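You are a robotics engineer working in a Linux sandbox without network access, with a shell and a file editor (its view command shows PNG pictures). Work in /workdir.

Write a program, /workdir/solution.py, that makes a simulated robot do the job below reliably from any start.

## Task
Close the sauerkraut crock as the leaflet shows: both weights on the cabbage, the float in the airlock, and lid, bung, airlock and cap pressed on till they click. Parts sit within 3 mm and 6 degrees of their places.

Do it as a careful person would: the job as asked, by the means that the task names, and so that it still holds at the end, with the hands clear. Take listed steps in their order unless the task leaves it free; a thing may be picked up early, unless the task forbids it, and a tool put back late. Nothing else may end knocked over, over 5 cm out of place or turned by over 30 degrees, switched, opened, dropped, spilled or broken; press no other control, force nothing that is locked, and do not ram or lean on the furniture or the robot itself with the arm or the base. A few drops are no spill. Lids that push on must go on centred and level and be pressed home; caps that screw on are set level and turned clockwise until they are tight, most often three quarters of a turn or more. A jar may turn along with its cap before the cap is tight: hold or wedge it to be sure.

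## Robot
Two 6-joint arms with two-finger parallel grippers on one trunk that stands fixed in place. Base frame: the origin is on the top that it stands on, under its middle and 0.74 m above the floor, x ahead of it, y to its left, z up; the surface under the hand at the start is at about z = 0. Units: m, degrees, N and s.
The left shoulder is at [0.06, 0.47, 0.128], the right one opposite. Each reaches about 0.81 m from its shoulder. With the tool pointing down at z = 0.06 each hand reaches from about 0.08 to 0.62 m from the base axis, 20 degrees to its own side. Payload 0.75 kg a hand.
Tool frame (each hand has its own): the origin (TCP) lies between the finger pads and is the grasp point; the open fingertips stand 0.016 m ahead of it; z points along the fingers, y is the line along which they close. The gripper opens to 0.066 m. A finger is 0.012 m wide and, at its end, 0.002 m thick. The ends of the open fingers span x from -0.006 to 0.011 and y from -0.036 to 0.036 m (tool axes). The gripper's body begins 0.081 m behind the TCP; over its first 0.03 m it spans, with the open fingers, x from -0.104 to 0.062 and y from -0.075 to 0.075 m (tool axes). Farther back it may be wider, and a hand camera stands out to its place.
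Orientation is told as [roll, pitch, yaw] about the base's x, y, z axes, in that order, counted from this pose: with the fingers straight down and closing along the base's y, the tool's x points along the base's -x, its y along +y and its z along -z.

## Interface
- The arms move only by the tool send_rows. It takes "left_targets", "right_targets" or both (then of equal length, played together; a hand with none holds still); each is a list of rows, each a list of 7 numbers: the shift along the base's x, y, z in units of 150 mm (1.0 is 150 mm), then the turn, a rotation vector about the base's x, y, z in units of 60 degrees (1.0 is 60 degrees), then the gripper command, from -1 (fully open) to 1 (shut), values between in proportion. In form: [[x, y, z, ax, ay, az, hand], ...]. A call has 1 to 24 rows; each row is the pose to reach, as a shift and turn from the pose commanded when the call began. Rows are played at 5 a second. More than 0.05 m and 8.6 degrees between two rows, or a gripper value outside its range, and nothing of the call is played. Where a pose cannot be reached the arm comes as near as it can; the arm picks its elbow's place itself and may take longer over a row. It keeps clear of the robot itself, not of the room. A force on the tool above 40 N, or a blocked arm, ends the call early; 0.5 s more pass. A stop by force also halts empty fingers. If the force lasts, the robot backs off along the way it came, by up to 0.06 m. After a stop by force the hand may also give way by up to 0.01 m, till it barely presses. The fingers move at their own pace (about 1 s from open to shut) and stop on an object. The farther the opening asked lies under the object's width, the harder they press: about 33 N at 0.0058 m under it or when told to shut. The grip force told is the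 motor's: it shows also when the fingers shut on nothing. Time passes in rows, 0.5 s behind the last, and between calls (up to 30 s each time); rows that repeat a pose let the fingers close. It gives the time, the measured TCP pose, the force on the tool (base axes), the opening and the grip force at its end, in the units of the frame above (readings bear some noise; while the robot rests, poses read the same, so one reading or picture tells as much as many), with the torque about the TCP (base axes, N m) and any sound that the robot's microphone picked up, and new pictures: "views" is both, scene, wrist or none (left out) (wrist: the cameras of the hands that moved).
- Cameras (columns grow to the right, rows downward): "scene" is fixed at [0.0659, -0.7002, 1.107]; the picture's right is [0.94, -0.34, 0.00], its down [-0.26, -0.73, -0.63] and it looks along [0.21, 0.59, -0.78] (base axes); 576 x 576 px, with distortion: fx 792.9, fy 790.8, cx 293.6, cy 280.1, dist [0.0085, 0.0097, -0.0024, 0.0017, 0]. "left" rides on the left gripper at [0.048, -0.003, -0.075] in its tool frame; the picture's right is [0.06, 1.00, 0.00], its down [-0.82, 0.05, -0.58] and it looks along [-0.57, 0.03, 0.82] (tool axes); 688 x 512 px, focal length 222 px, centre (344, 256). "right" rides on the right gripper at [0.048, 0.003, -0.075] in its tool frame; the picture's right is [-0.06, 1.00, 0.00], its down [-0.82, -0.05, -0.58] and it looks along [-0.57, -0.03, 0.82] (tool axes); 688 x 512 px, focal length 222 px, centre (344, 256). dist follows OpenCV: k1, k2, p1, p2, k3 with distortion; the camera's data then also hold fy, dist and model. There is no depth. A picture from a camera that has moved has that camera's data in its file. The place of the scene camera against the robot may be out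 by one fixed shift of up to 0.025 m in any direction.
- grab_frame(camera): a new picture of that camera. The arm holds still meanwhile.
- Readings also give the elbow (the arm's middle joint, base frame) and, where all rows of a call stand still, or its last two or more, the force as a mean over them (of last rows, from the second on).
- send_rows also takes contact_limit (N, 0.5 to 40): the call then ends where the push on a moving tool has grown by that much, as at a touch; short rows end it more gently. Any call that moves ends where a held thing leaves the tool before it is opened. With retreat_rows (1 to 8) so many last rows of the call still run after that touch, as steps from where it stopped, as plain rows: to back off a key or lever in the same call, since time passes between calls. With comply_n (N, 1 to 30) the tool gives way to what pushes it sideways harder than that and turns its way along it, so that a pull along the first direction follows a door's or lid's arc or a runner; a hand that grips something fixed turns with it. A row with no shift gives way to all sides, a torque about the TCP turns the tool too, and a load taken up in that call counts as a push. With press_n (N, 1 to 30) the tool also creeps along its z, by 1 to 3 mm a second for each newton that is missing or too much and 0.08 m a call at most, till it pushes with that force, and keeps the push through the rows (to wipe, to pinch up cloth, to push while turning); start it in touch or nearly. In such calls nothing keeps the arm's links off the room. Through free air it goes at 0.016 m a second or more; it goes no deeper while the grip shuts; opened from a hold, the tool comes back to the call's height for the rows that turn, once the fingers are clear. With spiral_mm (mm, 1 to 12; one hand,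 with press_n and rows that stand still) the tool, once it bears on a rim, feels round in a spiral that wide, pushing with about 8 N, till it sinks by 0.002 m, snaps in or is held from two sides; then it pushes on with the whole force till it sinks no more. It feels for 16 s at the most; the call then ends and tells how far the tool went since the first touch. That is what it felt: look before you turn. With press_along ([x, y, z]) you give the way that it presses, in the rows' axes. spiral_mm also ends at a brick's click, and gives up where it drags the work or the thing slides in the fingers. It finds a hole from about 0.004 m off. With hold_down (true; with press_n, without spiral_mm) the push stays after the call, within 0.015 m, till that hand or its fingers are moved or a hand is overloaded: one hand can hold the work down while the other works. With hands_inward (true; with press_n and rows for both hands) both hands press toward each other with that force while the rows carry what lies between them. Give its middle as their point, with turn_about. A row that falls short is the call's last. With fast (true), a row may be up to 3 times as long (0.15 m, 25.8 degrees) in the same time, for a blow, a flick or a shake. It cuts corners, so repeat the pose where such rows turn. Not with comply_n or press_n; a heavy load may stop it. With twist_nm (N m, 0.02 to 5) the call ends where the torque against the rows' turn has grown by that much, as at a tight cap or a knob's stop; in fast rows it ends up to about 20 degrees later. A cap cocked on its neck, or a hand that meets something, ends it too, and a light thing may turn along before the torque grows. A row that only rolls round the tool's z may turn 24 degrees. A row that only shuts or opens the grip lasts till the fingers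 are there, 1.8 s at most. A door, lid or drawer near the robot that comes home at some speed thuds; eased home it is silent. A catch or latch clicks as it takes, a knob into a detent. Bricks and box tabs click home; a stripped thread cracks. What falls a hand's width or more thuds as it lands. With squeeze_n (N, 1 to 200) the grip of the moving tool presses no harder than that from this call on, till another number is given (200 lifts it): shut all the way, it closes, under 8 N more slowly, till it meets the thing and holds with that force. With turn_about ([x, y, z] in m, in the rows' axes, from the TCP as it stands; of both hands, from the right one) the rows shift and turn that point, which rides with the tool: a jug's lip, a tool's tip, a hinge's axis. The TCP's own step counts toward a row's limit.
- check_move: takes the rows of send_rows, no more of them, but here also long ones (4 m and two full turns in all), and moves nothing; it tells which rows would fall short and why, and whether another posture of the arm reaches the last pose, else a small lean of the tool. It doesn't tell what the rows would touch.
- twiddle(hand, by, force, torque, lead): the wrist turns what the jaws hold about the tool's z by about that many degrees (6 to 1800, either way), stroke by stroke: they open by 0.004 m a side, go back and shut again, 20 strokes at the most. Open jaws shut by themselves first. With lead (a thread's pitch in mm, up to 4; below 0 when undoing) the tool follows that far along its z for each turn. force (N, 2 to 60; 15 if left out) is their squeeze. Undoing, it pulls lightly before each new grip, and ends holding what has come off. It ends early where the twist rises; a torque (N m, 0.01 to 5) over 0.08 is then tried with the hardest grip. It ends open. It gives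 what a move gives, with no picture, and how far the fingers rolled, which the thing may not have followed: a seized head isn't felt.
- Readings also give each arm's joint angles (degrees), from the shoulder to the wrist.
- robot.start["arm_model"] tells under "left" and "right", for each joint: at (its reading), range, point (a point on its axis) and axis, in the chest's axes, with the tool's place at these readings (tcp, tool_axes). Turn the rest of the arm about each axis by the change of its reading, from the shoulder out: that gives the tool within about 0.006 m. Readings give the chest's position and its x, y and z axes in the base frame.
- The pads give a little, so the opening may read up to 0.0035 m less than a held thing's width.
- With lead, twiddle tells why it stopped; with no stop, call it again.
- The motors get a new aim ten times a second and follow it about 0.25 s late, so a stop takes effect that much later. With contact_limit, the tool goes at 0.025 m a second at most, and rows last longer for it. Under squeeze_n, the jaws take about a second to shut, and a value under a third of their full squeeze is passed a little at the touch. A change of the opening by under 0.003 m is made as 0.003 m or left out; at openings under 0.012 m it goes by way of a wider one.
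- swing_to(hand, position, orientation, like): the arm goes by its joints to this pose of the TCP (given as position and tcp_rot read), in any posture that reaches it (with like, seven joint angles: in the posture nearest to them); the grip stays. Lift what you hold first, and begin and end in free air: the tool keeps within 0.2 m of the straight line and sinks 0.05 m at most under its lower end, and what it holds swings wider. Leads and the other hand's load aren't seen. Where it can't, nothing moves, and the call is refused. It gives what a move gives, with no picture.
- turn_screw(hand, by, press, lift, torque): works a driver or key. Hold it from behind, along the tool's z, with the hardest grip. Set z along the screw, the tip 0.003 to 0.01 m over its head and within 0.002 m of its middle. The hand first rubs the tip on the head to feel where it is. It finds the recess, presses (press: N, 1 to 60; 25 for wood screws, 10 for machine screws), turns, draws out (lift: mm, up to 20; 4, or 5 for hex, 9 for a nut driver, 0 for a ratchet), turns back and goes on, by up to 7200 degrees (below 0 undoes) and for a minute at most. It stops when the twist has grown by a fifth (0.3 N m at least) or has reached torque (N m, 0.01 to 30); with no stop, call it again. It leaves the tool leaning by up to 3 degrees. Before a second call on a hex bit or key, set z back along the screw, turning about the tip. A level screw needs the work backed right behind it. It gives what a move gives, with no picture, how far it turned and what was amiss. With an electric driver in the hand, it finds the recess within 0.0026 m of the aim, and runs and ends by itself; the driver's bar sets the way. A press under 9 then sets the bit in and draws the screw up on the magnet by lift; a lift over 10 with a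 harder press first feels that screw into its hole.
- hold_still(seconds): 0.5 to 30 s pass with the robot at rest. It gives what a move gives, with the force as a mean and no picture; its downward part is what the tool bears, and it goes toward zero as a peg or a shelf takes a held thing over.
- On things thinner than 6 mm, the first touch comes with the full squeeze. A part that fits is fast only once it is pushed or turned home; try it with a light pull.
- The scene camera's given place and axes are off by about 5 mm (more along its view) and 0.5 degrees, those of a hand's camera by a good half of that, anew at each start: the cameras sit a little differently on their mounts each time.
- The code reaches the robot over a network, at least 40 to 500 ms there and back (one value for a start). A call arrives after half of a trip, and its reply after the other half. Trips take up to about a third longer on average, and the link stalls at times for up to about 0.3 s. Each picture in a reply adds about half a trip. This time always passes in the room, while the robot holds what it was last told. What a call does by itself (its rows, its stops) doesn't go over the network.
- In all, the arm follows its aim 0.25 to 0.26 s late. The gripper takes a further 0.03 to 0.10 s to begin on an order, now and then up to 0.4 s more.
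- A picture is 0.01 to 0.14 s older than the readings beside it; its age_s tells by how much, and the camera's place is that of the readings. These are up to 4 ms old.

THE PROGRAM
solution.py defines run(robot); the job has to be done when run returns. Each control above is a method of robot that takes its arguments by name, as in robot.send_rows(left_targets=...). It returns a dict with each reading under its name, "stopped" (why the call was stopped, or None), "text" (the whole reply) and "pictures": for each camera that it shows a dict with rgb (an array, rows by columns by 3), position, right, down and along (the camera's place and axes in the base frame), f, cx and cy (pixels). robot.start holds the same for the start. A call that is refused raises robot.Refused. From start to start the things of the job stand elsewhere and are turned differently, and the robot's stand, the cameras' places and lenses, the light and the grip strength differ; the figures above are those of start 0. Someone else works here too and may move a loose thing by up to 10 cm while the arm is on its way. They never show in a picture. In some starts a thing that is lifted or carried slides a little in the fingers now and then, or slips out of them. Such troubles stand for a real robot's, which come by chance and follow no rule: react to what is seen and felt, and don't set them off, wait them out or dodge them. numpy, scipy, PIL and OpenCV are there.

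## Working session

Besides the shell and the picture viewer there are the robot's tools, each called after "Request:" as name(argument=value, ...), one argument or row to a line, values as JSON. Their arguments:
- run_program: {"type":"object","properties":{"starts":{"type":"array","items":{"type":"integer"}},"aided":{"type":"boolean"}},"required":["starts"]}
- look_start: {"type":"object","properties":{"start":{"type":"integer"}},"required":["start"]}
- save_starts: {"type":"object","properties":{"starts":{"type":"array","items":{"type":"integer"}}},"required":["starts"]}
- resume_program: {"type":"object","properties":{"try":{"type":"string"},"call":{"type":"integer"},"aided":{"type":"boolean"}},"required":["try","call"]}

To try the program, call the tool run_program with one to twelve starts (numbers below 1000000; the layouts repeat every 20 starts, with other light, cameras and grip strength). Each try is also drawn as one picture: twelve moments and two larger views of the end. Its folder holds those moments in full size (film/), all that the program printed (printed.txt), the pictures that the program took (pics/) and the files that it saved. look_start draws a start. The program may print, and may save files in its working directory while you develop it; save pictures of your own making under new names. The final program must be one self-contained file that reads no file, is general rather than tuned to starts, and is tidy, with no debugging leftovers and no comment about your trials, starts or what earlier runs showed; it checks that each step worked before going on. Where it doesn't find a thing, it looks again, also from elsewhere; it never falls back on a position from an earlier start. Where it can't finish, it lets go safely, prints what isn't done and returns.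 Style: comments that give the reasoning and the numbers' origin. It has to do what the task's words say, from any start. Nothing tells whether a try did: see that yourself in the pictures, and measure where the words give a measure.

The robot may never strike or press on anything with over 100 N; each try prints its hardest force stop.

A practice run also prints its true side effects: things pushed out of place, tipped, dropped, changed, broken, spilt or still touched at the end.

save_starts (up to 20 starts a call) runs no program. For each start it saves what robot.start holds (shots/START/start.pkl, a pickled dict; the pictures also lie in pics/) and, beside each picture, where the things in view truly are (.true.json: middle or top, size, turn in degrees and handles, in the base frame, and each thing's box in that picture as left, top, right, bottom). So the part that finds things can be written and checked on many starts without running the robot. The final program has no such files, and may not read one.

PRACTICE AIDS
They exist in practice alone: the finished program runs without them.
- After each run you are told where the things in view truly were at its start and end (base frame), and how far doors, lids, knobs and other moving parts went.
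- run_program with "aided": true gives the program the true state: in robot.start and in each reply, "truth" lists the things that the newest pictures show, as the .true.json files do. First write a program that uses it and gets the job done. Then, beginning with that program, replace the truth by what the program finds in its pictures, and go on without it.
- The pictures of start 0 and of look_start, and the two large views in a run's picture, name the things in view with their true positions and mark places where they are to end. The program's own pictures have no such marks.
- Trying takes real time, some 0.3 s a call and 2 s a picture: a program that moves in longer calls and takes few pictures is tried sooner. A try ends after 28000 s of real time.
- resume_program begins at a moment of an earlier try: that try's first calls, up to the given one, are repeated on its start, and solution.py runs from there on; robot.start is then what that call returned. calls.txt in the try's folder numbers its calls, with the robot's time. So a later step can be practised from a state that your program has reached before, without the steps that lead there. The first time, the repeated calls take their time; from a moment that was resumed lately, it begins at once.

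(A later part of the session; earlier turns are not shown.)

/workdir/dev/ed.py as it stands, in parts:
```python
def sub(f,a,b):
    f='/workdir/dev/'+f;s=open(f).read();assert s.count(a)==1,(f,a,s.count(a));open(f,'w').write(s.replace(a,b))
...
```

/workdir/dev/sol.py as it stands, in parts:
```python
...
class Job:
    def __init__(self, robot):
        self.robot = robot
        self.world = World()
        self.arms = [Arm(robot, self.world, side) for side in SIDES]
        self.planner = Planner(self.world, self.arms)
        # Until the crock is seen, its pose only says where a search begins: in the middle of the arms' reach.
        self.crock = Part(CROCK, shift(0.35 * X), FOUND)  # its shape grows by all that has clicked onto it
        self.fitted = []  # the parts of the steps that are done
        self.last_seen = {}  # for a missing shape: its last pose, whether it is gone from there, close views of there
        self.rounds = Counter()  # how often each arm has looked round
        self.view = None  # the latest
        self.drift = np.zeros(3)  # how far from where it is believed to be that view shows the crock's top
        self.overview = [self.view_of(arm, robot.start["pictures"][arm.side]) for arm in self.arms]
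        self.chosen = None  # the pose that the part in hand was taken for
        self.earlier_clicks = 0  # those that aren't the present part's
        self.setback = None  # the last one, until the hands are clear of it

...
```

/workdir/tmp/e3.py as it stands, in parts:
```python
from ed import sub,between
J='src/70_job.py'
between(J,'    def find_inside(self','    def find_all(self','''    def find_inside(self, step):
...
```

Request:
run_program(
  starts=[700,705,707,710,711,713,714,716,717,718],
  aided=true,
)

```text
start 700: the program ran to its end; ended at 840 s after 407 calls; force stops 0; side effects: none; picture: runs/072_start700/film.png
truly, at the start (base frame, m): sauerkraut crock middle [0.341, 0.085, 0.068], turned 61.0 degrees; crock weight middle [0.341, 0.34, 0.016], turned 21.0 degrees; crock weight middle [0.481, 0.448, 0.016], turned -11.0 degrees; airlock float middle [0.205, 0.469, 0.018], turned -35.0 degrees; crock lid middle [0.29, -0.219, 0.018], turned 116.0 degrees; rubber bung middle [0.361, 0.486, 0.013], turned -116.0 degrees; airlock cup middle [0.5, 0.171, 0.019], turned 73.0 degrees; airlock cap middle [0.568, -0.052, 0.008], turned -35.0 degrees; leaflet middle [0.69, 0.277, 0.133], turned -84.0 degrees; mason jar middle [0.7, -0.24, 0.063], turned -99.0 degrees
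truly, at the end (base frame, m): sauerkraut crock middle [0.341, 0.084, 0.068], turned 61.0 degrees; airlock float middle [0.34, 0.085, 0.207], turned 65.0 degrees; crock lid middle [0.341, 0.084, 0.145], turned -94.0 degrees; rubber bung middle [0.341, 0.084, 0.162], turned 63.0 degrees; airlock cup middle [0.341, 0.084, 0.192], turned 120.0 degrees; airlock cap middle [0.341, 0.084, 0.226], turned 35.0 degrees; canning jar middle [0.7, -0.47, 0.083], turned -77.0 degrees
BLIND take 0 weight False
BLIND insert 0 crock True
BLIND insert 0 weight False
BLIND find_all 0 crock False
BLIND take 1 weight False
BLIND insert 3 crock False
BLIND insert 3 crock True
The crock is closed.
END MB 265 cpu 52 t 840.3 calls 408

start 705: the program ran to its end; ended at 948 s after 430 calls; force stops 0; side effects: none; picture: runs/072_start705/film.png
truly, at the start (base frame, m): sauerkraut crock middle [0.214, -0.028, 0.068], turned 102.0 degrees; crock weight middle [0.163, 0.198, 0.016], turned -136.0 degrees; crock weight middle [0.303, 0.23, 0.016], turned 121.0 degrees; airlock float middle [0.412, 0.247, 0.018], turned 37.0 degrees; crock lid middle [0.1, -0.273, 0.018], turned -104.0 degrees; rubber bung middle [0.266, 0.367, 0.013], turned -29.0 degrees; airlock cup middle [0.353, 0.095, 0.019], turned 88.0 degrees; airlock cap middle [0.365, -0.251, 0.008], turned 169.0 degrees; leaflet middle [0.585, 0.292, 0.133], turned -84.0 degrees; mason jar middle [0.6, -0.29, 0.063], turned -99.0 degrees; mason jar middle [0.612, -0.4, 0.063], turned -88.0 degrees
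truly, at the end (base frame, m): sauerkraut crock middle [0.214, -0.028, 0.068], turned 102.0 degrees; airlock float middle [0.215, -0.029, 0.207], turned 0.0 degrees; crock lid middle [0.214, -0.028, 0.145], turned 8.0 degrees; rubber bung middle [0.214, -0.028, 0.162], turned 69.0 degrees; airlock cup middle [0.214, -0.028, 0.192], turned 100.0 degrees; airlock cap middle [0.214, -0.028, 0.226], turned 148.0 degrees; canning jar middle [0.6, -0.52, 0.083], turned -77.0 degrees; leaflet middle [0.585, 0.292, 0.133], turned -84.0 degrees; mason jar middle [0.612, -0.4, 0.063], turned -88.0 degrees; mason jar middle [0.6, -0.29, 0.063], turned -99.0 degrees
BLIND insert 0 crock True
BLIND take 2 lid False
BLIND insert 2 crock True
BLIND insert 3 crock False
BLIND insert 3 crock True
BLIND insert 4 crock False
BLIND insert 5 float False
BLIND find_all 5 crock False
inside True err[ 0.3 -3.6 -0. ] tilt 0.0/0
BLIND insert 7 crock False
The crock is closed.
END MB 277 cpu 52 t 948.1 calls 431

start 707: the program ran to its end; ended at 789 s after 377 calls; force stops 0; side effects: none; picture: runs/072_start707/film.png
truly, at the start (base frame, m): sauerkraut crock middle [0.25, -0.009, 0.068], turned 88.0 degrees; crock weight middle [0.091, 0.176, 0.016], turned 110.0 degrees; crock weight middle [0.247, 0.158, 0.016], turned -89.0 degrees; airlock float middle [0.313, 0.348, 0.018], turned 78.0 degrees; crock lid middle [0.127, -0.258, 0.018], turned 152.0 degrees; rubber bung middle [0.404, 0.103, 0.013], turned -37.0 degrees; airlock cup middle [0.49, -0.147, 0.019], turned 9.0 degrees; airlock cap middle [0.3, -0.357, 0.008], turned 121.0 degrees; leaflet middle [0.565, 0.197, 0.133], turned -86.0 degrees; mason jar middle [0.6, -0.39, 0.063], turned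 -99.0 degrees
truly, at the end (base frame, m): sauerkraut crock middle [0.25, -0.009, 0.068], turned 88.0 degrees; airlock float middle [0.251, -0.01, 0.207], turned 8.0 degrees; crock lid middle [0.25, -0.009, 0.145], turned 154.0 degrees; rubber bung middle [0.25, -0.009, 0.162], turned -6.0 degrees; airlock cup middle [0.25, -0.009, 0.192], turned -100.0 degrees; airlock cap middle [0.25, -0.009, 0.226], turned 121.0 degrees; mason jar middle [0.6, -0.39, 0.063], turned -99.0 degrees; mason jar middle [0.612, -0.5, 0.063], turned -88.0 degrees; canning jar middle [0.6, -0.62, 0.083], turned -77.0 degrees; leaflet middle [0.565, 0.197, 0.133], turned -86.0 degrees
BLIND insert 1 weight False
BLIND insert 4 crock True
BLIND insert 5 float False
BLIND find_all 5 crock False
inside True err[1.8 1.1 0.2] tilt 0.0/0
The crock is closed.
END MB 255 cpu 44 t 789.2 calls 378

start 710: the program ran to its end; ended at 676 s after 366 calls; force stops 0; side effects: none; picture: runs/072_start710/film.png
truly, at the start (base frame, m): sauerkraut crock middle [0.266, 0.075, 0.068], turned 145.0 degrees; crock weight middle [0.175, 0.305, 0.016], turned -144.0 degrees; crock weight middle [0.398, 0.267, 0.016], turned 142.0 degrees; airlock float middle [0.459, 0.384, 0.018], turned -153.0 degrees; crock lid middle [0.223, -0.205, 0.018], turned -164.0 degrees; rubber bung middle [0.395, 0.412, 0.013], turned 153.0 degrees; airlock cup middle [0.504, 0.038, 0.019], turned 60.0 degrees; airlock cap middle [0.474, -0.21, 0.008], turned 110.0 degrees; leaflet middle [0.615, 0.376, 0.133], turned -91.0 degrees; mason jar middle [0.65, -0.29, 0.063], turned -99.0 degrees
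truly, at the end (base frame, m): sauerkraut crock middle [0.266, 0.075, 0.068], turned 145.0 degrees; airlock float middle [0.267, 0.074, 0.207], turned -158.0 degrees; crock lid middle [0.266, 0.075, 0.145], turned -155.0 degrees; rubber bung middle [0.266, 0.075, 0.162], turned 144.0 degrees; airlock cup middle [0.266, 0.075, 0.192], turned -109.0 degrees; airlock cap middle [0.266, 0.075, 0.226], turned -120.0 degrees; leaflet middle [0.615, 0.376, 0.133], turned -91.0 degrees; canning jar middle [0.65, -0.52, 0.083], turned -77.0 degrees; mason jar middle [0.662, -0.4, 0.063], turned -88.0 degrees; mason jar middle [0.65, -0.29, 0.063], turned -99.0 degrees
BLIND insert 0 crock True
BLIND insert 3 crock False
BLIND insert 7 crock False
The crock is closed.
END MB 234 cpu 42 t 676.1 calls 367

start 711: the program ran to its end; ended at 708 s after 392 calls; force stops 0; side effects: none; picture: runs/072_start711/film.png
truly, at the start (base frame, m): sauerkraut crock middle [0.31, -0.018, 0.068], turned -110.0 degrees; crock weight middle [0.267, 0.32, 0.016], turned -46.0 degrees; crock weight middle [0.397, 0.183, 0.016], turned 85.0 degrees; airlock float middle [0.546, 0.096, 0.018], turned 75.0 degrees; crock lid middle [0.286, -0.238, 0.018], turned -178.0 degrees; rubber bung middle [0.402, 0.483, 0.013], turned 152.0 degrees; airlock cup middle [0.681, -0.159, 0.019], turned 68.0 degrees; airlock cap middle [0.424, -0.185, 0.008], turned 15.0 degrees
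truly, at the end (base frame, m): sauerkraut crock middle [0.31, -0.018, 0.068], turned -110.0 degrees; airlock float middle [0.309, -0.019, 0.207], turned 44.0 degrees; crock lid middle [0.31, -0.018, 0.145], turned -155.0 degrees; rubber bung middle [0.31, -0.018, 0.162], turned 88.0 degrees; airlock cup middle [0.31, -0.018, 0.192], turned -118.0 degrees; airlock cap middle [0.31, -0.018, 0.226], turned 65.0 degrees; leaflet middle [0.684, 0.322, 0.133], turned -89.0 degrees; canning jar middle [0.7, -0.52, 0.083], turned -77.0 degrees
Setback: the right arm was stopped: stopped in row 5 (right hand): the held thing left the tool; the commanded
aside airlock
BLIND insert 4 crock True
BLIND insert 7 crock False
The crock is closed.
END MB 238 cpu 50 t 707.6 calls 393

start 713: the program ran to its end; ended at 742 s after 407 calls; force stops 0; side effects: none; picture: runs/072_start713/film.png
truly, at the start (base frame, m): sauerkraut crock middle [0.22, -0.06, 0.068], turned -90.0 degrees; crock weight middle [0.081, 0.132, 0.016], turned -70.0 degrees; crock weight middle [0.258, 0.114, 0.016], turned -30.0 degrees; airlock float middle [0.065, 0.306, 0.018], turned -50.0 degrees; crock lid middle [0.298, -0.463, 0.018], turned -44.0 degrees; rubber bung middle [0.211, 0.254, 0.013], turned 100.0 degrees; airlock cup middle [0.095, -0.118, 0.019], turned 83.0 degrees; airlock cap middle [0.372, -0.035, 0.008], turned -136.0 degrees; mason jar middle [0.55, -0.39, 0.063], turned -99.0 degrees; leaflet middle [0.531, 0.193, 0.133], turned -88.0 degrees; mason jar middle [0.562, -0.5, 0.063], turned -88.0 degrees
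truly, at the end (base frame, m): sauerkraut crock middle [0.22, -0.06, 0.068], turned -90.0 degrees; airlock float middle [0.221, -0.06, 0.207], turned 80.0 degrees; crock lid middle [0.22, -0.06, 0.145], turned 16.0 degrees; rubber bung middle [0.22, -0.06, 0.162], turned -79.0 degrees; airlock cup middle [0.22, -0.06, 0.192], turned -121.0 degrees; airlock cap middle [0.22, -0.06, 0.226], turned -108.0 degrees; mason jar middle [0.55, -0.39, 0.063], turned -99.0 degrees; mason jar middle [0.562, -0.5, 0.063], turned -88.0 degrees; canning jar middle [0.55, -0.62, 0.083], turned -77.0 degrees; leaflet middle [0.531, 0.193, 0.133], turned -88.0 degrees
BLIND insert 0 crock True
BLIND insert 0 weight False
BLIND insert 5 crock False
BLIND insert 6 cap False
push cap
BLIND push_home 6 crock False
push cap
The crock is closed.
END MB 269 cpu 44 t 742.1 calls 408

start 714: the program ran to its end; ended at 918 s after 416 calls; force stops 0; side effects: none; picture: runs/072_start714/film.png
truly, at the start (base frame, m): sauerkraut crock middle [0.182, -0.097, 0.068], turned -19.0 degrees; crock weight middle [0.366, -0.053, 0.016], turned 20.0 degrees; crock weight middle [0.396, 0.081, 0.016], turned -100.0 degrees; airlock float middle [0.092, 0.229, 0.018], turned 139.0 degrees; crock lid middle [0.293, -0.337, 0.018], turned 53.0 degrees; rubber bung middle [0.243, 0.126, 0.013], turned 48.0 degrees; airlock cup middle [0.517, -0.256, 0.019], turned -90.0 degrees; airlock cap middle [0.513, -0.126, 0.008], turned -64.0 degrees; mason jar middle [0.6, -0.39, 0.063], turned -99.0 degrees; mason jar middle [0.612, -0.5, 0.063], turned -88.0 degrees; canning jar middle [0.6, -0.62, 0.083], turned -77.0 degrees; leaflet middle [0.57, 0.139, 0.133], turned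 -89.0 degrees
truly, at the end (base frame, m): sauerkraut crock middle [0.182, -0.097, 0.068], turned -19.0 degrees; airlock float middle [0.182, -0.095, 0.207], turned -25.0 degrees; crock lid middle [0.182, -0.097, 0.145], turned -168.0 degrees; rubber bung middle [0.182, -0.097, 0.162], turned 38.0 degrees; airlock cup middle [0.182, -0.097, 0.192], turned -100.0 degrees; airlock cap middle [0.182, -0.097, 0.226], turned -94.0 degrees; mason jar middle [0.6, -0.39, 0.063], turned -99.0 degrees; mason jar middle [0.612, -0.5, 0.063], turned -88.0 degrees; canning jar middle [0.6, -0.62, 0.083], turned -77.0 degrees; leaflet middle [0.57, 0.139, 0.133], turned -89.0 degrees
BLIND insert 0 weight False
BLIND find_all 0 crock False
BLIND insert 1 weight False
BLIND insert 2 crock True
BLIND insert 3 crock False
BLIND insert 4 crock False
BLIND insert 5 crock False
BLIND insert 5 float False
BLIND find_all 5 crock False
inside True err[-4.4  2.7 -0.1] tilt 0.1/0
The crock is closed.
END MB 284 cpu 53 t 917.3 calls 417

start 716: the program ran to its end; ended at 778 s after 436 calls; force stops 0; side effects: none; picture: runs/072_start716/film.png
truly, at the start (base frame, m): sauerkraut crock middle [0.308, -0.076, 0.068], turned 48.0 degrees; crock weight middle [0.326, 0.115, 0.016], turned 81.0 degrees; crock weight middle [0.284, 0.344, 0.016], turned 135.0 degrees; airlock float middle [0.219, 0.12, 0.018], turned 76.0 degrees; crock lid middle [0.182, -0.307, 0.018], turned -76.0 degrees; rubber bung middle [0.489, 0.121, 0.013], turned -71.0 degrees; airlock cup middle [0.586, -0.195, 0.019], turned -137.0 degrees; airlock cap middle [0.421, -0.282, 0.008], turned -17.0 degrees
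truly, at the end (base frame, m): sauerkraut crock middle [0.308, -0.076, 0.068], turned 48.0 degrees; crock lid middle [0.308, -0.076, 0.145], turned -45.0 degrees; rubber bung middle [0.308, -0.076, 0.162], turned -104.0 degrees; airlock cup middle [0.308, -0.076, 0.192], turned -53.0 degrees; airlock cap middle [0.308, -0.076, 0.226], turned 174.0 degrees
Setback: the right arm was stopped: stopped in row 9 (right hand): the held thing left the tool; the commanded
BLIND insert 3 crock False
BLIND take 4 airlock False
aside airlock
BLIND set_aside 4 airlock False
BLIND insert 5 float False
BLIND find_all 5 crock False
inside True err[ 4.2 -0.2  0.1] tilt 0.1/0
The crock is closed.
END MB 270 cpu 63 t 778.3 calls 437

start 717: the program ran to its end; ended at 608 s after 347 calls; force stops 0; side effects: none; picture: runs/072_start717/film.png
truly, at the start (base frame, m): sauerkraut crock middle [0.478, -0.013, 0.068], turned -19.0 degrees; crock weight middle [0.178, 0.296, 0.016], turned -121.0 degrees; crock weight middle [0.225, 0.461, 0.016], turned 108.0 degrees; airlock float middle [0.277, 0.185, 0.018], turned 140.0 degrees; crock lid middle [0.206, -0.224, 0.018], turned -100.0 degrees; rubber bung middle [0.325, 0.363, 0.013], turned 177.0 degrees; airlock cup middle [0.245, -0.034, 0.019], turned 130.0 degrees; airlock cap middle [0.456, -0.19, 0.008], turned -120.0 degrees; leaflet middle [0.528, 0.406, 0.133], turned -85.0 degrees; mason jar middle [0.6, -0.29, 0.063], turned -99.0 degrees
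truly, at the end (base frame, m): sauerkraut crock middle [0.478, -0.013, 0.068], turned -19.0 degrees; crock weight middle [0.503, 0.007, 0.114], turned -50.0 degrees; airlock float middle [0.479, -0.013, 0.207], turned 121.0 degrees; crock lid middle [0.478, -0.013, 0.145], turned 90.0 degrees; rubber bung middle [0.478, -0.013, 0.162], turned 19.0 degrees; airlock cup middle [0.478, -0.013, 0.192], turned -139.0 degrees; airlock cap middle [0.478, -0.013, 0.226], turned 160.0 degrees; leaflet middle [0.528, 0.406, 0.133], turned -85.0 degrees; canning jar middle [0.6, -0.52, 0.083], turned -77.0 degrees; mason jar middle [0.612, -0.4, 0.063], turned -88.0 degrees; mason jar middle [0.6, -0.29, 0.063], turned -99.0 degrees
BLIND insert 4 crock False
The crock is closed.
END MB 223 cpu 35 t 607.7 calls 348

start 718: the program ran to its end; ended at 836 s after 462 calls; force stops 0; side effects: none; picture: runs/072_start718/film.png
truly, at the start (base frame, m): sauerkraut crock middle [0.414, 0.117, 0.068], turned -14.0 degrees; crock weight middle [0.188, 0.153, 0.016], turned 126.0 degrees; crock weight middle [0.375, 0.315, 0.016], turned 37.0 degrees; airlock float middle [0.511, 0.379, 0.018], turned -77.0 degrees; crock lid middle [0.362, -0.13, 0.018], turned 159.0 degrees; rubber bung middle [0.398, 0.465, 0.013], turned -126.0 degrees; airlock cup middle [0.588, 0.031, 0.019], turned 69.0 degrees; airlock cap middle [0.555, -0.124, 0.008], turned 139.0 degrees; leaflet middle [0.68, 0.353, 0.133], turned -85.0 degrees
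truly, at the end (base frame, m): sauerkraut crock middle [0.414, 0.117, 0.068], turned -14.0 degrees; crock lid middle [0.414, 0.117, 0.145], turned 134.0 degrees; rubber bung middle [0.414, 0.117, 0.162], turned 133.0 degrees; airlock cup middle [0.414, 0.117, 0.192], turned -175.0 degrees; airlock cap middle [0.414, 0.117, 0.226], turned 69.0 degrees; leaflet middle [0.68, 0.353, 0.133], turned -85.0 degrees; canning jar middle [0.7, -0.47, 0.083], turned -77.0 degrees
BLIND insert 0 crock True
BLIND insert 1 crock True
BLIND insert 1 weight False
aside airlock
BLIND set_aside 4 airlock False
BLIND insert 4 crock True
BLIND insert 5 crock True
BLIND insert 5 float False
inside True err[-8.4 -0.9  0.2] tilt 0.1/0
aside cap
The crock is closed.
END MB 279 cpu 64 t 836.4 calls 463
```

```bash
cd /workdir/dev && PYTHONPATH=. python - <<'EOF'
from ed import *
sub('src/70_job.py',"  # for a missing shape: its last pose, whether it is gone from there, close views of there\n","  # for a missing shape: its last pose, whether it is gone, and views of that place\n")
EOF
./build.sh final && python unused.py; awk 'length>120' sol.py; cp sol.py final_v13.py; rm -rf src_v13; cp -r src src_v13; cmp final_v13.py ../solution.py && echo same; grep -n -i -E "truth|open\(|pickle|trial|start [0-9]|debug|TODO" ../solution.py; ls /workdir/runs | grep -E "start7[2-3][0-9]$"
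```

```text
['numpy', 'run']
edges {'eye'}
same
```

Request:
run_program(
  starts=[720,721,722,723,724,725,726,727,728,729],
)

```text
start 720: the program ran to its end; ended at 637 s after 344 calls; force stops 0; side effects: none; picture: runs/073_start720/film.png
truly, at the start (base frame, m): sauerkraut crock middle [0.341, 0.085, 0.068], turned 61.0 degrees; crock weight middle [0.341, 0.34, 0.016], turned 21.0 degrees; crock weight middle [0.481, 0.448, 0.016], turned -11.0 degrees; airlock float middle [0.205, 0.469, 0.018], turned -35.0 degrees; crock lid middle [0.29, -0.219, 0.018], turned 116.0 degrees; rubber bung middle [0.361, 0.486, 0.013], turned -116.0 degrees; airlock cup middle [0.5, 0.171, 0.019], turned 73.0 degrees; airlock cap middle [0.568, -0.052, 0.008], turned -35.0 degrees; leaflet middle [0.69, 0.277, 0.133], turned -84.0 degrees
truly, at the end (base frame, m): sauerkraut crock middle [0.341, 0.085, 0.068], turned 61.0 degrees; airlock float middle [0.34, 0.083, 0.207], turned 121.0 degrees; crock lid middle [0.341, 0.085, 0.145], turned -25.0 degrees; rubber bung middle [0.341, 0.085, 0.162], turned 179.0 degrees; airlock cup middle [0.341, 0.085, 0.192], turned 130.0 degrees; airlock cap middle [0.341, 0.085, 0.226], turned 15.0 degrees; canning jar middle [0.7, -0.47, 0.083], turned -77.0 degrees
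Setback: the weight doesn't show where it was
The crock is closed.

start 721: the program ran to its end; ended at 632 s after 354 calls; force stops 0; side effects: none; picture: runs/073_start721/film.png
truly, at the start (base frame, m): sauerkraut crock middle [0.27, -0.017, 0.068], turned -96.0 degrees; crock weight middle [0.158, 0.263, 0.016], turned -49.0 degrees; crock weight middle [0.381, 0.202, 0.016], turned -50.0 degrees; airlock float middle [0.467, 0.056, 0.018], turned 6.0 degrees; crock lid middle [0.255, -0.289, 0.018], turned 30.0 degrees; rubber bung middle [0.213, 0.371, 0.013], turned -44.0 degrees; airlock cup middle [0.452, -0.017, 0.019], turned -152.0 degrees; airlock cap middle [0.56, 0.063, 0.008], turned 166.0 degrees; leaflet middle [0.667, 0.36, 0.133], turned -88.0 degrees
truly, at the end (base frame, m): sauerkraut crock middle [0.27, -0.017, 0.068], turned -96.0 degrees; crock lid middle [0.27, -0.017, 0.145], turned 49.0 degrees; rubber bung middle [0.27, -0.017, 0.162], turned 146.0 degrees; airlock cup middle [0.27, -0.017, 0.192], turned -96.0 degrees; airlock cap middle [0.27, -0.017, 0.226], turned 126.0 degrees; leaflet middle [0.667, 0.36, 0.133], turned -88.0 degrees; canning jar middle [0.7, -0.52, 0.083], turned -77.0 degrees
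The crock is closed.

start 722: the program ran to its end; ended at 553 s after 334 calls; force stops 0; side effects: none; picture: runs/073_start722/film.png
truly, at the start (base frame, m): sauerkraut crock middle [0.193, 0.019, 0.068], turned 139.0 degrees; crock weight middle [0.434, 0.137, 0.016], turned 179.0 degrees; crock weight middle [0.394, -0.021, 0.016], turned 180.0 degrees; airlock float middle [0.315, 0.347, 0.018], turned -90.0 degrees; crock lid middle [0.31, -0.225, 0.018], turned -150.0 degrees; rubber bung middle [0.388, 0.278, 0.013], turned -162.0 degrees; airlock cup middle [0.569, -0.031, 0.019], turned 68.0 degrees; airlock cap middle [0.527, -0.308, 0.008], turned 157.0 degrees; leaflet middle [0.633, 0.245, 0.133], turned -88.0 degrees
truly, at the end (base frame, m): sauerkraut crock middle [0.193, 0.019, 0.068], turned 139.0 degrees; airlock float middle [0.193, 0.019, 0.207], turned -141.0 degrees; crock lid middle [0.193, 0.019, 0.145], turned -119.0 degrees; rubber bung middle [0.193, 0.019, 0.162], turned 153.0 degrees; airlock cup middle [0.193, 0.019, 0.192], turned -99.0 degrees; airlock cap middle [0.193, 0.019, 0.226], turned -144.0 degrees; leaflet middle [0.633, 0.245, 0.133], turned -88.0 degrees; canning jar middle [0.7, -0.52, 0.083], turned -77.0 degrees
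Setback: the bung doesn't show where it was
The crock is closed.

start 723: the program ran to its end; ended at 594 s after 357 calls; force stops 0; side effects: none; picture: runs/073_start723/film.png
truly, at the start (base frame, m): sauerkraut crock middle [0.178, 0.088, 0.068], turned 77.0 degrees; crock weight middle [0.26, 0.29, 0.016], turned -89.0 degrees; crock weight middle [0.357, 0.145, 0.016], turned 175.0 degrees; airlock float middle [0.403, 0.334, 0.018], turned 122.0 degrees; crock lid middle [0.243, -0.232, 0.018], turned 137.0 degrees; rubber bung middle [0.34, 0.221, 0.013], turned 10.0 degrees; airlock cup middle [0.608, 0.037, 0.019], turned 151.0 degrees; airlock cap middle [0.508, -0.253, 0.008], turned -171.0 degrees; mason jar middle [0.65, -0.24, 0.063], turned -99.0 degrees; leaflet middle [0.633, 0.354, 0.133], turned -85.0 degrees
truly, at the end (base frame, m): sauerkraut crock middle [0.178, 0.088, 0.068], turned 77.0 degrees; airlock float middle [0.178, 0.087, 0.207], turned 84.0 degrees; crock lid middle [0.178, 0.088, 0.145], turned 148.0 degrees; rubber bung middle [0.178, 0.088, 0.162], turned -9.0 degrees; airlock cup middle [0.178, 0.088, 0.192], turned 178.0 degrees; airlock cap middle [0.178, 0.088, 0.226], turned -121.0 degrees; leaflet middle [0.633, 0.354, 0.133], turned -85.0 degrees; canning jar middle [0.65, -0.47, 0.083], turned -77.0 degrees; mason jar middle [0.662, -0.35, 0.063], turned -88.0 degrees
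The crock is closed.

start 724: the program ran to its end; ended at 618 s after 329 calls; force stops 0; side effects: none; picture: runs/073_start724/film.png
truly, at the start (base frame, m): sauerkraut crock middle [0.33, 0.027, 0.068], turned 93.0 degrees; crock weight middle [0.255, 0.352, 0.016], turned -55.0 degrees; crock weight middle [0.343, 0.228, 0.016], turned -10.0 degrees; airlock float middle [0.476, 0.177, 0.018], turned 129.0 degrees; crock lid middle [0.236, -0.205, 0.018], turned -124.0 degrees; rubber bung middle [0.174, -0.002, 0.013], turned 107.0 degrees; airlock cup middle [0.434, -0.35, 0.019], turned -71.0 degrees; airlock cap middle [0.481, 0.024, 0.008], turned 81.0 degrees; leaflet middle [0.635, 0.276, 0.133], turned -91.0 degrees; mason jar middle [0.65, -0.34, 0.063], turned -99.0 degrees
truly, at the end (base frame, m): sauerkraut crock middle [0.33, 0.027, 0.068], turned 93.0 degrees; airlock float middle [0.33, 0.027, 0.207], turned 100.0 degrees; crock lid middle [0.33, 0.027, 0.145], turned -124.0 degrees; rubber bung middle [0.33, 0.027, 0.162], turned 97.0 degrees; airlock cup middle [0.33, 0.027, 0.192], turned -103.0 degrees; airlock cap middle [0.33, 0.027, 0.226], turned 50.0 degrees; canning jar middle [0.65, -0.57, 0.083], turned -77.0 degrees; mason jar middle [0.662, -0.45, 0.063], turned -88.0 degrees; mason jar middle [0.65, -0.34, 0.063], turned -99.0 degrees; leaflet middle [0.635, 0.276, 0.133], turned -91.0 degrees
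Setback: the float doesn't show where it was
The crock is closed.

start 725: the program ran to its end; ended at 786 s after 422 calls; force stops 0; side effects: none; picture: runs/073_start725/film.png
truly, at the start (base frame, m): sauerkraut crock middle [0.214, -0.028, 0.068], turned 102.0 degrees; crock weight middle [0.163, 0.198, 0.016], turned -136.0 degrees; crock weight middle [0.303, 0.23, 0.016], turned 121.0 degrees; airlock float middle [0.412, 0.247, 0.018], turned 37.0 degrees; crock lid middle [0.1, -0.273, 0.018], turned -104.0 degrees; rubber bung middle [0.266, 0.367, 0.013], turned -29.0 degrees; airlock cup middle [0.353, 0.095, 0.019], turned 88.0 degrees; airlock cap middle [0.365, -0.251, 0.008], turned 169.0 degrees; leaflet middle [0.585, 0.292, 0.133], turned -84.0 degrees; mason jar middle [0.6, -0.29, 0.063], turned -99.0 degrees
truly, at the end (base frame, m): sauerkraut crock middle [0.214, -0.028, 0.068], turned 102.0 degrees; airlock float middle [0.215, -0.029, 0.207], turned 30.0 degrees; crock lid middle [0.214, -0.028, 0.145], turned -4.0 degrees; rubber bung middle [0.214, -0.028, 0.162], turned -69.0 degrees; airlock cup middle [0.214, -0.028, 0.192], turned 176.0 degrees; airlock cap middle [0.214, -0.028, 0.226], turned -142.0 degrees; canning jar middle [0.6, -0.52, 0.083], turned -77.0 degrees; leaflet middle [0.585, 0.292, 0.133], turned -84.0 degrees; mason jar middle [0.612, -0.4, 0.063], turned -88.0 degrees; mason jar middle [0.6, -0.29, 0.063], turned -99.0 degrees
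Setback: the left arm was stopped: stopped in row 9 (left hand): the held thing left the tool; the commanded pose is now the measured one
Setback: the left arm was stopped: stopped in row 5 (left hand): the held thing left the tool; the commanded pose is now the measured one
The crock is closed.

start 726: the program ran to its end; ended at 604 s after 350 calls; force stops 0; side effects: none; picture: runs/073_start726/film.png
truly, at the start (base frame, m): sauerkraut crock middle [0.197, -0.115, 0.068], turned 8.0 degrees; crock weight middle [0.262, 0.123, 0.016], turned -159.0 degrees; crock weight middle [0.396, 0.298, 0.016], turned 32.0 degrees; airlock float middle [0.216, 0.296, 0.018], turned -71.0 degrees; crock lid middle [0.504, -0.1, 0.018], turned -88.0 degrees; rubber bung middle [0.41, 0.147, 0.013], turned 26.0 degrees; airlock cup middle [0.351, -0.008, 0.019], turned 129.0 degrees; airlock cap middle [0.262, -0.404, 0.008], turned 9.0 degrees; leaflet middle [0.591, 0.225, 0.133], turned -93.0 degrees; mason jar middle [0.6, -0.39, 0.063], turned -99.0 degrees
truly, at the end (base frame, m): sauerkraut crock middle [0.197, -0.115, 0.068], turned 8.0 degrees; airlock float middle [0.197, -0.116, 0.207], turned 138.0 degrees; crock lid middle [0.197, -0.115, 0.145], turned -99.0 degrees; rubber bung middle [0.197, -0.115, 0.162], turned -9.0 degrees; airlock cup middle [0.197, -0.115, 0.192], turned -121.0 degrees; airlock cap middle [0.197, -0.115, 0.226], turned 97.0 degrees; mason jar middle [0.6, -0.39, 0.063], turned -99.0 degrees; mason jar middle [0.612, -0.5, 0.063], turned -88.0 degrees; canning jar middle [0.6, -0.62, 0.083], turned -77.0 degrees; leaflet middle [0.591, 0.225, 0.133], turned -93.0 degrees
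Setback: the right arm was stopped: stopped in row 9 (right hand): the held thing left the tool; the commanded pose is now the measured one
The crock is closed.

start 727: the program ran to its end; ended at 590 s after 349 calls; force stops 0; side effects: none; picture: runs/073_start727/film.png
truly, at the start (base frame, m): sauerkraut crock middle [0.25, -0.009, 0.068], turned 88.0 degrees; crock weight middle [0.091, 0.176, 0.016], turned 110.0 degrees; crock weight middle [0.247, 0.158, 0.016], turned -89.0 degrees; airlock float middle [0.313, 0.348, 0.018], turned 78.0 degrees; crock lid middle [0.127, -0.258, 0.018], turned 152.0 degrees; rubber bung middle [0.404, 0.103, 0.013], turned -37.0 degrees; airlock cup middle [0.49, -0.147, 0.019], turned 9.0 degrees; airlock cap middle [0.3, -0.357, 0.008], turned 121.0 degrees; leaflet middle [0.565, 0.197, 0.133], turned -86.0 degrees; mason jar middle [0.6, -0.39, 0.063], turned -99.0 degrees; mason jar middle [0.612, -0.5, 0.063], turned -88.0 degrees
truly, at the end (base frame, m): sauerkraut crock middle [0.25, -0.009, 0.068], turned 88.0 degrees; airlock float middle [0.249, -0.011, 0.207], turned 38.0 degrees; crock lid middle [0.25, -0.009, 0.145], turned 144.0 degrees; rubber bung middle [0.25, -0.009, 0.162], turned -54.0 degrees; airlock cup middle [0.25, -0.009, 0.192], turned -115.0 degrees; airlock cap middle [0.25, -0.009, 0.226], turned 171.0 degrees; mason jar middle [0.6, -0.39, 0.063], turned -99.0 degrees; mason jar middle [0.612, -0.5, 0.063], turned -88.0 degrees; canning jar middle [0.6, -0.62, 0.083], turned -77.0 degrees; leaflet middle [0.565, 0.197, 0.133], turned -86.0 degrees
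The crock is closed.

start 728: the program ran to its end; ended at 792 s after 388 calls; force stops 0; side effects: none; picture: runs/073_start728/film.png
truly, at the start (base frame, m): sauerkraut crock middle [0.384, 0.288, 0.068], turned 9.0 degrees; crock weight middle [0.404, 0.476, 0.016], turned -137.0 degrees; crock weight middle [0.422, 0.037, 0.016], turned 179.0 degrees; airlock float middle [0.186, 0.329, 0.018], turned 172.0 degrees; crock lid middle [0.271, -0.227, 0.018], turned 114.0 degrees; rubber bung middle [0.31, 0.11, 0.013], turned 156.0 degrees; airlock cup middle [0.649, -0.094, 0.019], turned -128.0 degrees; airlock cap middle [0.482, -0.25, 0.008], turned -82.0 degrees; leaflet middle [0.661, 0.323, 0.133], turned -92.0 degrees
truly, at the end (base frame, m): sauerkraut crock middle [0.384, 0.287, 0.068], turned 9.0 degrees; crock lid middle [0.384, 0.287, 0.145], turned 54.0 degrees; rubber bung middle [0.384, 0.287, 0.162], turned -173.0 degrees; airlock cup middle [0.384, 0.287, 0.192], turned 151.0 degrees; airlock cap middle [0.384, 0.287, 0.226], turned 45.0 degrees; leaflet middle [0.661, 0.323, 0.133], turned -92.0 degrees; canning jar middle [0.7, -0.52, 0.083], turned -77.0 degrees
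Setback: the weight doesn't show where it was
The crock is closed.

start 729: the program ran to its end; ended at 641 s after 373 calls; force stops 0; side effects: none; picture: runs/073_start729/film.png
truly, at the start (base frame, m): sauerkraut crock middle [0.342, 0.058, 0.068], turned -137.0 degrees; crock weight middle [0.422, 0.485, 0.016], turned 19.0 degrees; crock weight middle [0.433, 0.272, 0.016], turned 138.0 degrees; airlock float middle [0.243, 0.302, 0.018], turned 48.0 degrees; crock lid middle [0.205, -0.252, 0.018], turned -166.0 degrees; rubber bung middle [0.3, 0.303, 0.013], turned 153.0 degrees; airlock cup middle [0.544, -0.005, 0.019], turned 177.0 degrees; airlock cap middle [0.478, -0.235, 0.008], turned -173.0 degrees
truly, at the end (base frame, m): sauerkraut crock middle [0.342, 0.058, 0.068], turned -137.0 degrees; airlock float middle [0.341, 0.058, 0.207], turned 38.0 degrees; crock lid middle [0.342, 0.058, 0.145], turned 41.0 degrees; rubber bung middle [0.342, 0.058, 0.162], turned 125.0 degrees; airlock cup middle [0.342, 0.058, 0.192], turned 177.0 degrees; airlock cap middle [0.342, 0.058, 0.226], turned 107.0 degrees; canning jar middle [0.7, -0.52, 0.083], turned -77.0 degrees; leaflet middle [0.709, 0.335, 0.133], turned -89.0 degrees
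The crock is closed.
```

Request:
run_program(
  starts=[730,731,732,733,734,735,736,737,738,739],
)

```text
start 730: the program ran to its end; ended at 539 s after 322 calls; force stops 0; side effects: none; picture: runs/074_start730/film.png
truly, at the start (base frame, m): sauerkraut crock middle [0.266, 0.075, 0.068], turned 145.0 degrees; crock weight middle [0.175, 0.305, 0.016], turned -144.0 degrees; crock weight middle [0.398, 0.267, 0.016], turned 142.0 degrees; airlock float middle [0.459, 0.384, 0.018], turned -153.0 degrees; crock lid middle [0.223, -0.205, 0.018], turned -164.0 degrees; rubber bung middle [0.395, 0.412, 0.013], turned 153.0 degrees; airlock cup middle [0.504, 0.038, 0.019], turned 60.0 degrees; airlock cap middle [0.474, -0.21, 0.008], turned 110.0 degrees; leaflet middle [0.615, 0.376, 0.133], turned -91.0 degrees
truly, at the end (base frame, m): sauerkraut crock middle [0.266, 0.075, 0.068], turned 145.0 degrees; airlock float middle [0.265, 0.074, 0.207], turned 158.0 degrees; crock lid middle [0.266, 0.075, 0.145], turned -155.0 degrees; rubber bung middle [0.266, 0.075, 0.162], turned 85.0 degrees; airlock cup middle [0.266, 0.075, 0.192], turned -120.0 degrees; airlock cap middle [0.266, 0.075, 0.226], turned 150.0 degrees; leaflet middle [0.615, 0.376, 0.133], turned -91.0 degrees; canning jar middle [0.65, -0.52, 0.083], turned -77.0 degrees; mason jar middle [0.662, -0.4, 0.063], turned -88.0 degrees; mason jar middle [0.65, -0.29, 0.063], turned -99.0 degrees
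The crock is closed.

start 731: the program ran to its end; ended at 601 s after 361 calls; force stops 0; side effects: none; picture: runs/074_start731/film.png
truly, at the start (base frame, m): sauerkraut crock middle [0.31, -0.018, 0.068], turned -110.0 degrees; crock weight middle [0.267, 0.32, 0.016], turned -46.0 degrees; crock weight middle [0.397, 0.183, 0.016], turned 85.0 degrees; airlock float middle [0.546, 0.096, 0.018], turned 75.0 degrees; crock lid middle [0.286, -0.238, 0.018], turned -178.0 degrees; rubber bung middle [0.402, 0.483, 0.013], turned 152.0 degrees; airlock cup middle [0.681, -0.159, 0.019], turned 68.0 degrees; airlock cap middle [0.424, -0.185, 0.008], turned 15.0 degrees
truly, at the end (base frame, m): sauerkraut crock middle [0.31, -0.018, 0.068], turned -110.0 degrees; airlock float middle [0.31, -0.019, 0.207], turned 45.0 degrees; crock lid middle [0.31, -0.018, 0.145], turned -156.0 degrees; rubber bung middle [0.31, -0.018, 0.162], turned 82.0 degrees; airlock cup middle [0.31, -0.018, 0.192], turned 164.0 degrees; airlock cap middle [0.31, -0.018, 0.226], turned 35.0 degrees; leaflet middle [0.684, 0.322, 0.133], turned -89.0 degrees; canning jar middle [0.7, -0.52, 0.083], turned -77.0 degrees
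Setback: the fingers met something beside the airlock
The crock is closed.

start 732: the program ran to its end; ended at 667 s after 325 calls; force stops 0; side effects: none; picture: runs/074_start732/film.png
truly, at the start (base frame, m): sauerkraut crock middle [0.292, -0.023, 0.068], turned -146.0 degrees; crock weight middle [0.33, 0.489, 0.016], turned 134.0 degrees; crock weight middle [0.334, 0.156, 0.016], turned 1.0 degrees; airlock float middle [0.277, 0.24, 0.018], turned 54.0 degrees; crock lid middle [0.359, -0.287, 0.018], turned -162.0 degrees; rubber bung middle [0.168, 0.226, 0.013], turned -88.0 degrees; airlock cup middle [0.604, -0.077, 0.019], turned 32.0 degrees; airlock cap middle [0.54, -0.238, 0.008], turned -66.0 degrees; mason jar middle [0.65, -0.29, 0.063], turned -99.0 degrees; mason jar middle [0.662, -0.4, 0.063], turned -88.0 degrees; leaflet middle [0.602, 0.244, 0.133], turned -100.0 degrees
truly, at the end (base frame, m): sauerkraut crock middle [0.292, -0.023, 0.068], turned -146.0 degrees; airlock float middle [0.292, -0.023, 0.207], turned -93.0 degrees; crock lid middle [0.292, -0.023, 0.145], turned -126.0 degrees; rubber bung middle [0.292, -0.023, 0.162], turned -87.0 degrees; airlock cup middle [0.292, -0.023, 0.192], turned -109.0 degrees; airlock cap middle [0.292, -0.023, 0.226], turned -28.0 degrees; canning jar middle [0.65, -0.52, 0.083], turned -77.0 degrees; leaflet middle [0.602, 0.244, 0.133], turned -100.0 degrees; mason jar middle [0.662, -0.4, 0.063], turned -88.0 degrees; mason jar middle [0.65, -0.29, 0.063], turned -99.0 degrees
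The crock is closed.

start 733: the program ran to its end; ended at 687 s after 347 calls; force stops 0; side effects: none; picture: runs/074_start733/film.png
truly, at the start (base frame, m): sauerkraut crock middle [0.22, -0.06, 0.068], turned -90.0 degrees; crock weight middle [0.081, 0.132, 0.016], turned -70.0 degrees; crock weight middle [0.258, 0.114, 0.016], turned -30.0 degrees; airlock float middle [0.065, 0.306, 0.018], turned -50.0 degrees; crock lid middle [0.298, -0.463, 0.018], turned -44.0 degrees; rubber bung middle [0.211, 0.254, 0.013], turned 100.0 degrees; airlock cup middle [0.095, -0.118, 0.019], turned 83.0 degrees; airlock cap middle [0.372, -0.035, 0.008], turned -136.0 degrees; mason jar middle [0.55, -0.39, 0.063], turned -99.0 degrees; mason jar middle [0.562, -0.5, 0.063], turned -88.0 degrees; canning jar middle [0.55, -0.62, 0.083], turned -77.0 degrees; leaflet middle [0.531, 0.193, 0.133], turned -88.0 degrees
truly, at the end (base frame, m): sauerkraut crock middle [0.22, -0.06, 0.068], turned -90.0 degrees; airlock float middle [0.22, -0.061, 0.207], turned 101.0 degrees; crock lid middle [0.22, -0.06, 0.145], turned 36.0 degrees; rubber bung middle [0.22, -0.06, 0.162], turned -79.0 degrees; airlock cup middle [0.22, -0.06, 0.192], turned -125.0 degrees; airlock cap middle [0.22, -0.06, 0.226], turned -97.0 degrees; mason jar middle [0.55, -0.39, 0.063], turned -99.0 degrees; mason jar middle [0.562, -0.5, 0.063], turned -88.0 degrees; canning jar middle [0.55, -0.62, 0.083], turned -77.0 degrees; leaflet middle [0.531, 0.193, 0.133], turned -88.0 degrees
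Setback: the lid doesn't show where it was
The crock is closed.

start 734: the program ran to its end; ended at 570 s after 326 calls; force stops 0; side effects: none; picture: runs/074_start734/film.png
truly, at the start (base frame, m): sauerkraut crock middle [0.182, -0.097, 0.068], turned -19.0 degrees; crock weight middle [0.366, -0.053, 0.016], turned 20.0 degrees; crock weight middle [0.396, 0.081, 0.016], turned -100.0 degrees; airlock float middle [0.092, 0.229, 0.018], turned 139.0 degrees; crock lid middle [0.293, -0.337, 0.018], turned 53.0 degrees; rubber bung middle [0.243, 0.126, 0.013], turned 48.0 degrees; airlock cup middle [0.517, -0.256, 0.019], turned -90.0 degrees; airlock cap middle [0.513, -0.126, 0.008], turned -64.0 degrees; mason jar middle [0.6, -0.39, 0.063], turned -99.0 degrees; mason jar middle [0.612, -0.5, 0.063], turned -88.0 degrees; canning jar middle [0.6, -0.62, 0.083], turned -77.0 degrees
truly, at the end (base frame, m): sauerkraut crock middle [0.182, -0.097, 0.068], turned -19.0 degrees; crock weight middle [0.152, -0.107, 0.114], turned 110.0 degrees; crock weight middle [0.212, -0.086, 0.114], turned -70.0 degrees; crock lid middle [0.182, -0.097, 0.145], turned 102.0 degrees; rubber bung middle [0.182, -0.097, 0.162], turned 46.0 degrees; airlock cup middle [0.182, -0.097, 0.192], turned -111.0 degrees; airlock cap middle [0.182, -0.097, 0.226], turned -23.0 degrees; mason jar middle [0.6, -0.39, 0.063], turned -99.0 degrees; mason jar middle [0.612, -0.5, 0.063], turned -88.0 degrees; canning jar middle [0.6, -0.62, 0.083], turned -77.0 degrees; leaflet middle [0.57, 0.139, 0.133], turned -89.0 degrees
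The crock is closed.

start 735: the program ran to its end; ended at 727 s after 397 calls; force stops 0; side effects: none; picture: runs/074_start735/film.png
truly, at the start (base frame, m): sauerkraut crock middle [0.32, 0.044, 0.068], turned -84.0 degrees; crock weight middle [0.321, 0.39, 0.016], turned -3.0 degrees; crock weight middle [0.372, 0.215, 0.016], turned -60.0 degrees; airlock float middle [0.496, 0.128, 0.018], turned -54.0 degrees; crock lid middle [0.192, -0.219, 0.018], turned 115.0 degrees; rubber bung middle [0.466, 0.339, 0.013], turned -65.0 degrees; airlock cup middle [0.182, 0.065, 0.019], turned -112.0 degrees; airlock cap middle [0.498, -0.186, 0.008], turned 134.0 degrees; leaflet middle [0.633, 0.208, 0.133], turned -88.0 degrees
truly, at the end (base frame, m): sauerkraut crock middle [0.32, 0.044, 0.068], turned -84.0 degrees; airlock float middle [0.321, 0.043, 0.207], turned -73.0 degrees; crock lid middle [0.32, 0.044, 0.145], turned 87.0 degrees; rubber bung middle [0.32, 0.044, 0.162], turned -104.0 degrees; airlock cup middle [0.32, 0.044, 0.192], turned -44.0 degrees; airlock cap middle [0.32, 0.044, 0.226], turned 164.0 degrees; canning jar middle [0.65, -0.52, 0.083], turned -77.0 degrees; mason jar middle [0.662, -0.4, 0.063], turned -88.0 degrees; mason jar middle [0.65, -0.29, 0.063], turned -99.0 degrees; leaflet middle [0.633, 0.208, 0.133], turned -88.0 degrees
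Setback: the weight doesn't show where it was
Setback: the left arm was stopped: stopped in row 11 (left hand): the held thing left the tool; the commanded pose is now the measured one
The crock is closed.

start 736: the program ran to its end; ended at 660 s after 358 calls; force stops 0; side effects: none; picture: runs/074_start736/film.png
truly, at the start (base frame, m): sauerkraut crock middle [0.308, -0.076, 0.068], turned 48.0 degrees; crock weight middle [0.326, 0.115, 0.016], turned 81.0 degrees; crock weight middle [0.284, 0.344, 0.016], turned 135.0 degrees; airlock float middle [0.219, 0.12, 0.018], turned 76.0 degrees; crock lid middle [0.182, -0.307, 0.018], turned -76.0 degrees; rubber bung middle [0.489, 0.121, 0.013], turned -71.0 degrees; airlock cup middle [0.586, -0.195, 0.019], turned -137.0 degrees; airlock cap middle [0.421, -0.282, 0.008], turned -17.0 degrees; leaflet middle [0.677, 0.177, 0.133], turned -89.0 degrees
truly, at the end (base frame, m): sauerkraut crock middle [0.308, -0.076, 0.068], turned 48.0 degrees; crock lid middle [0.308, -0.076, 0.145], turned -76.0 degrees; rubber bung middle [0.308, -0.076, 0.162], turned -101.0 degrees; airlock cup middle [0.308, -0.076, 0.192], turned -110.0 degrees; airlock cap middle [0.308, -0.076, 0.226], turned 14.0 degrees
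The crock is closed.

start 737: the program ran to its end; ended at 583 s after 345 calls; force stops 0; side effects: none; picture: runs/074_start737/film.png
truly, at the start (base frame, m): sauerkraut crock middle [0.478, -0.013, 0.068], turned -19.0 degrees; crock weight middle [0.178, 0.296, 0.016], turned -121.0 degrees; crock weight middle [0.225, 0.461, 0.016], turned 108.0 degrees; airlock float middle [0.277, 0.185, 0.018], turned 140.0 degrees; crock lid middle [0.206, -0.224, 0.018], turned -100.0 degrees; rubber bung middle [0.325, 0.363, 0.013], turned 177.0 degrees; airlock cup middle [0.245, -0.034, 0.019], turned 130.0 degrees; airlock cap middle [0.456, -0.19, 0.008], turned -120.0 degrees; leaflet middle [0.528, 0.406, 0.133], turned -85.0 degrees; mason jar middle [0.6, -0.29, 0.063], turned -99.0 degrees
truly, at the end (base frame, m): sauerkraut crock middle [0.478, -0.013, 0.068], turned -19.0 degrees; crock lid middle [0.478, -0.013, 0.145], turned 91.0 degrees; rubber bung middle [0.478, -0.013, 0.162], turned 7.0 degrees; airlock cup middle [0.478, -0.013, 0.192], turned -140.0 degrees; airlock cap middle [0.478, -0.013, 0.226], turned 150.0 degrees; leaflet middle [0.528, 0.406, 0.133], turned -85.0 degrees; canning jar middle [0.6, -0.52, 0.083], turned -77.0 degrees; mason jar middle [0.612, -0.4, 0.063], turned -88.0 degrees; mason jar middle [0.6, -0.29, 0.063], turned -99.0 degrees
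The crock is closed.

start 738: the program ran to its end; ended at 647 s after 378 calls; force stops 0; side effects: none; picture: runs/074_start738/film.png
truly, at the start (base frame, m): sauerkraut crock middle [0.414, 0.117, 0.068], turned -14.0 degrees; crock weight middle [0.188, 0.153, 0.016], turned 126.0 degrees; crock weight middle [0.375, 0.315, 0.016], turned 37.0 degrees; airlock float middle [0.511, 0.379, 0.018], turned -77.0 degrees; crock lid middle [0.362, -0.13, 0.018], turned 159.0 degrees; rubber bung middle [0.398, 0.465, 0.013], turned -126.0 degrees; airlock cup middle [0.588, 0.031, 0.019], turned 69.0 degrees; airlock cap middle [0.555, -0.124, 0.008], turned 139.0 degrees; mason jar middle [0.7, -0.24, 0.063], turned -99.0 degrees
truly, at the end (base frame, m): sauerkraut crock middle [0.414, 0.117, 0.068], turned -14.0 degrees; crock lid middle [0.414, 0.117, 0.145], turned 169.0 degrees; rubber bung middle [0.414, 0.117, 0.162], turned -166.0 degrees; airlock cup middle [0.414, 0.117, 0.192], turned 140.0 degrees; airlock cap middle [0.414, 0.117, 0.226], turned -161.0 degrees; leaflet middle [0.68, 0.353, 0.133], turned -85.0 degrees; canning jar middle [0.7, -0.47, 0.083], turned -77.0 degrees
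The crock is closed.

start 739: the program ran to its end; ended at 686 s after 409 calls; force stops 0; side effects: none; picture: runs/074_start739/film.png
truly, at the start (base frame, m): sauerkraut crock middle [0.359, -0.086, 0.068], turned 178.0 degrees; crock weight middle [0.307, 0.186, 0.016], turned 15.0 degrees; crock weight middle [0.318, 0.377, 0.016], turned 97.0 degrees; airlock float middle [0.475, 0.044, 0.018], turned 157.0 degrees; crock lid middle [0.332, -0.366, 0.018], turned 175.0 degrees; rubber bung middle [0.512, 0.288, 0.013], turned 81.0 degrees; airlock cup middle [0.613, -0.219, 0.019], turned 136.0 degrees; airlock cap middle [0.546, -0.35, 0.008], turned -137.0 degrees; leaflet middle [0.684, 0.18, 0.133], turned -91.0 degrees
truly, at the end (base frame, m): sauerkraut crock middle [0.359, -0.086, 0.068], turned 178.0 degrees; airlock float middle [0.359, -0.086, 0.207], turned -161.0 degrees; crock lid middle [0.359, -0.086, 0.145], turned -155.0 degrees; rubber bung middle [0.359, -0.086, 0.162], turned 89.0 degrees; airlock cup middle [0.359, -0.086, 0.192], turned 26.0 degrees; airlock cap middle [0.359, -0.086, 0.226], turned -118.0 degrees
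Setback: the weight doesn't go all the way in
Setback: the airlock doesn't show where it was
The crock is closed.
```

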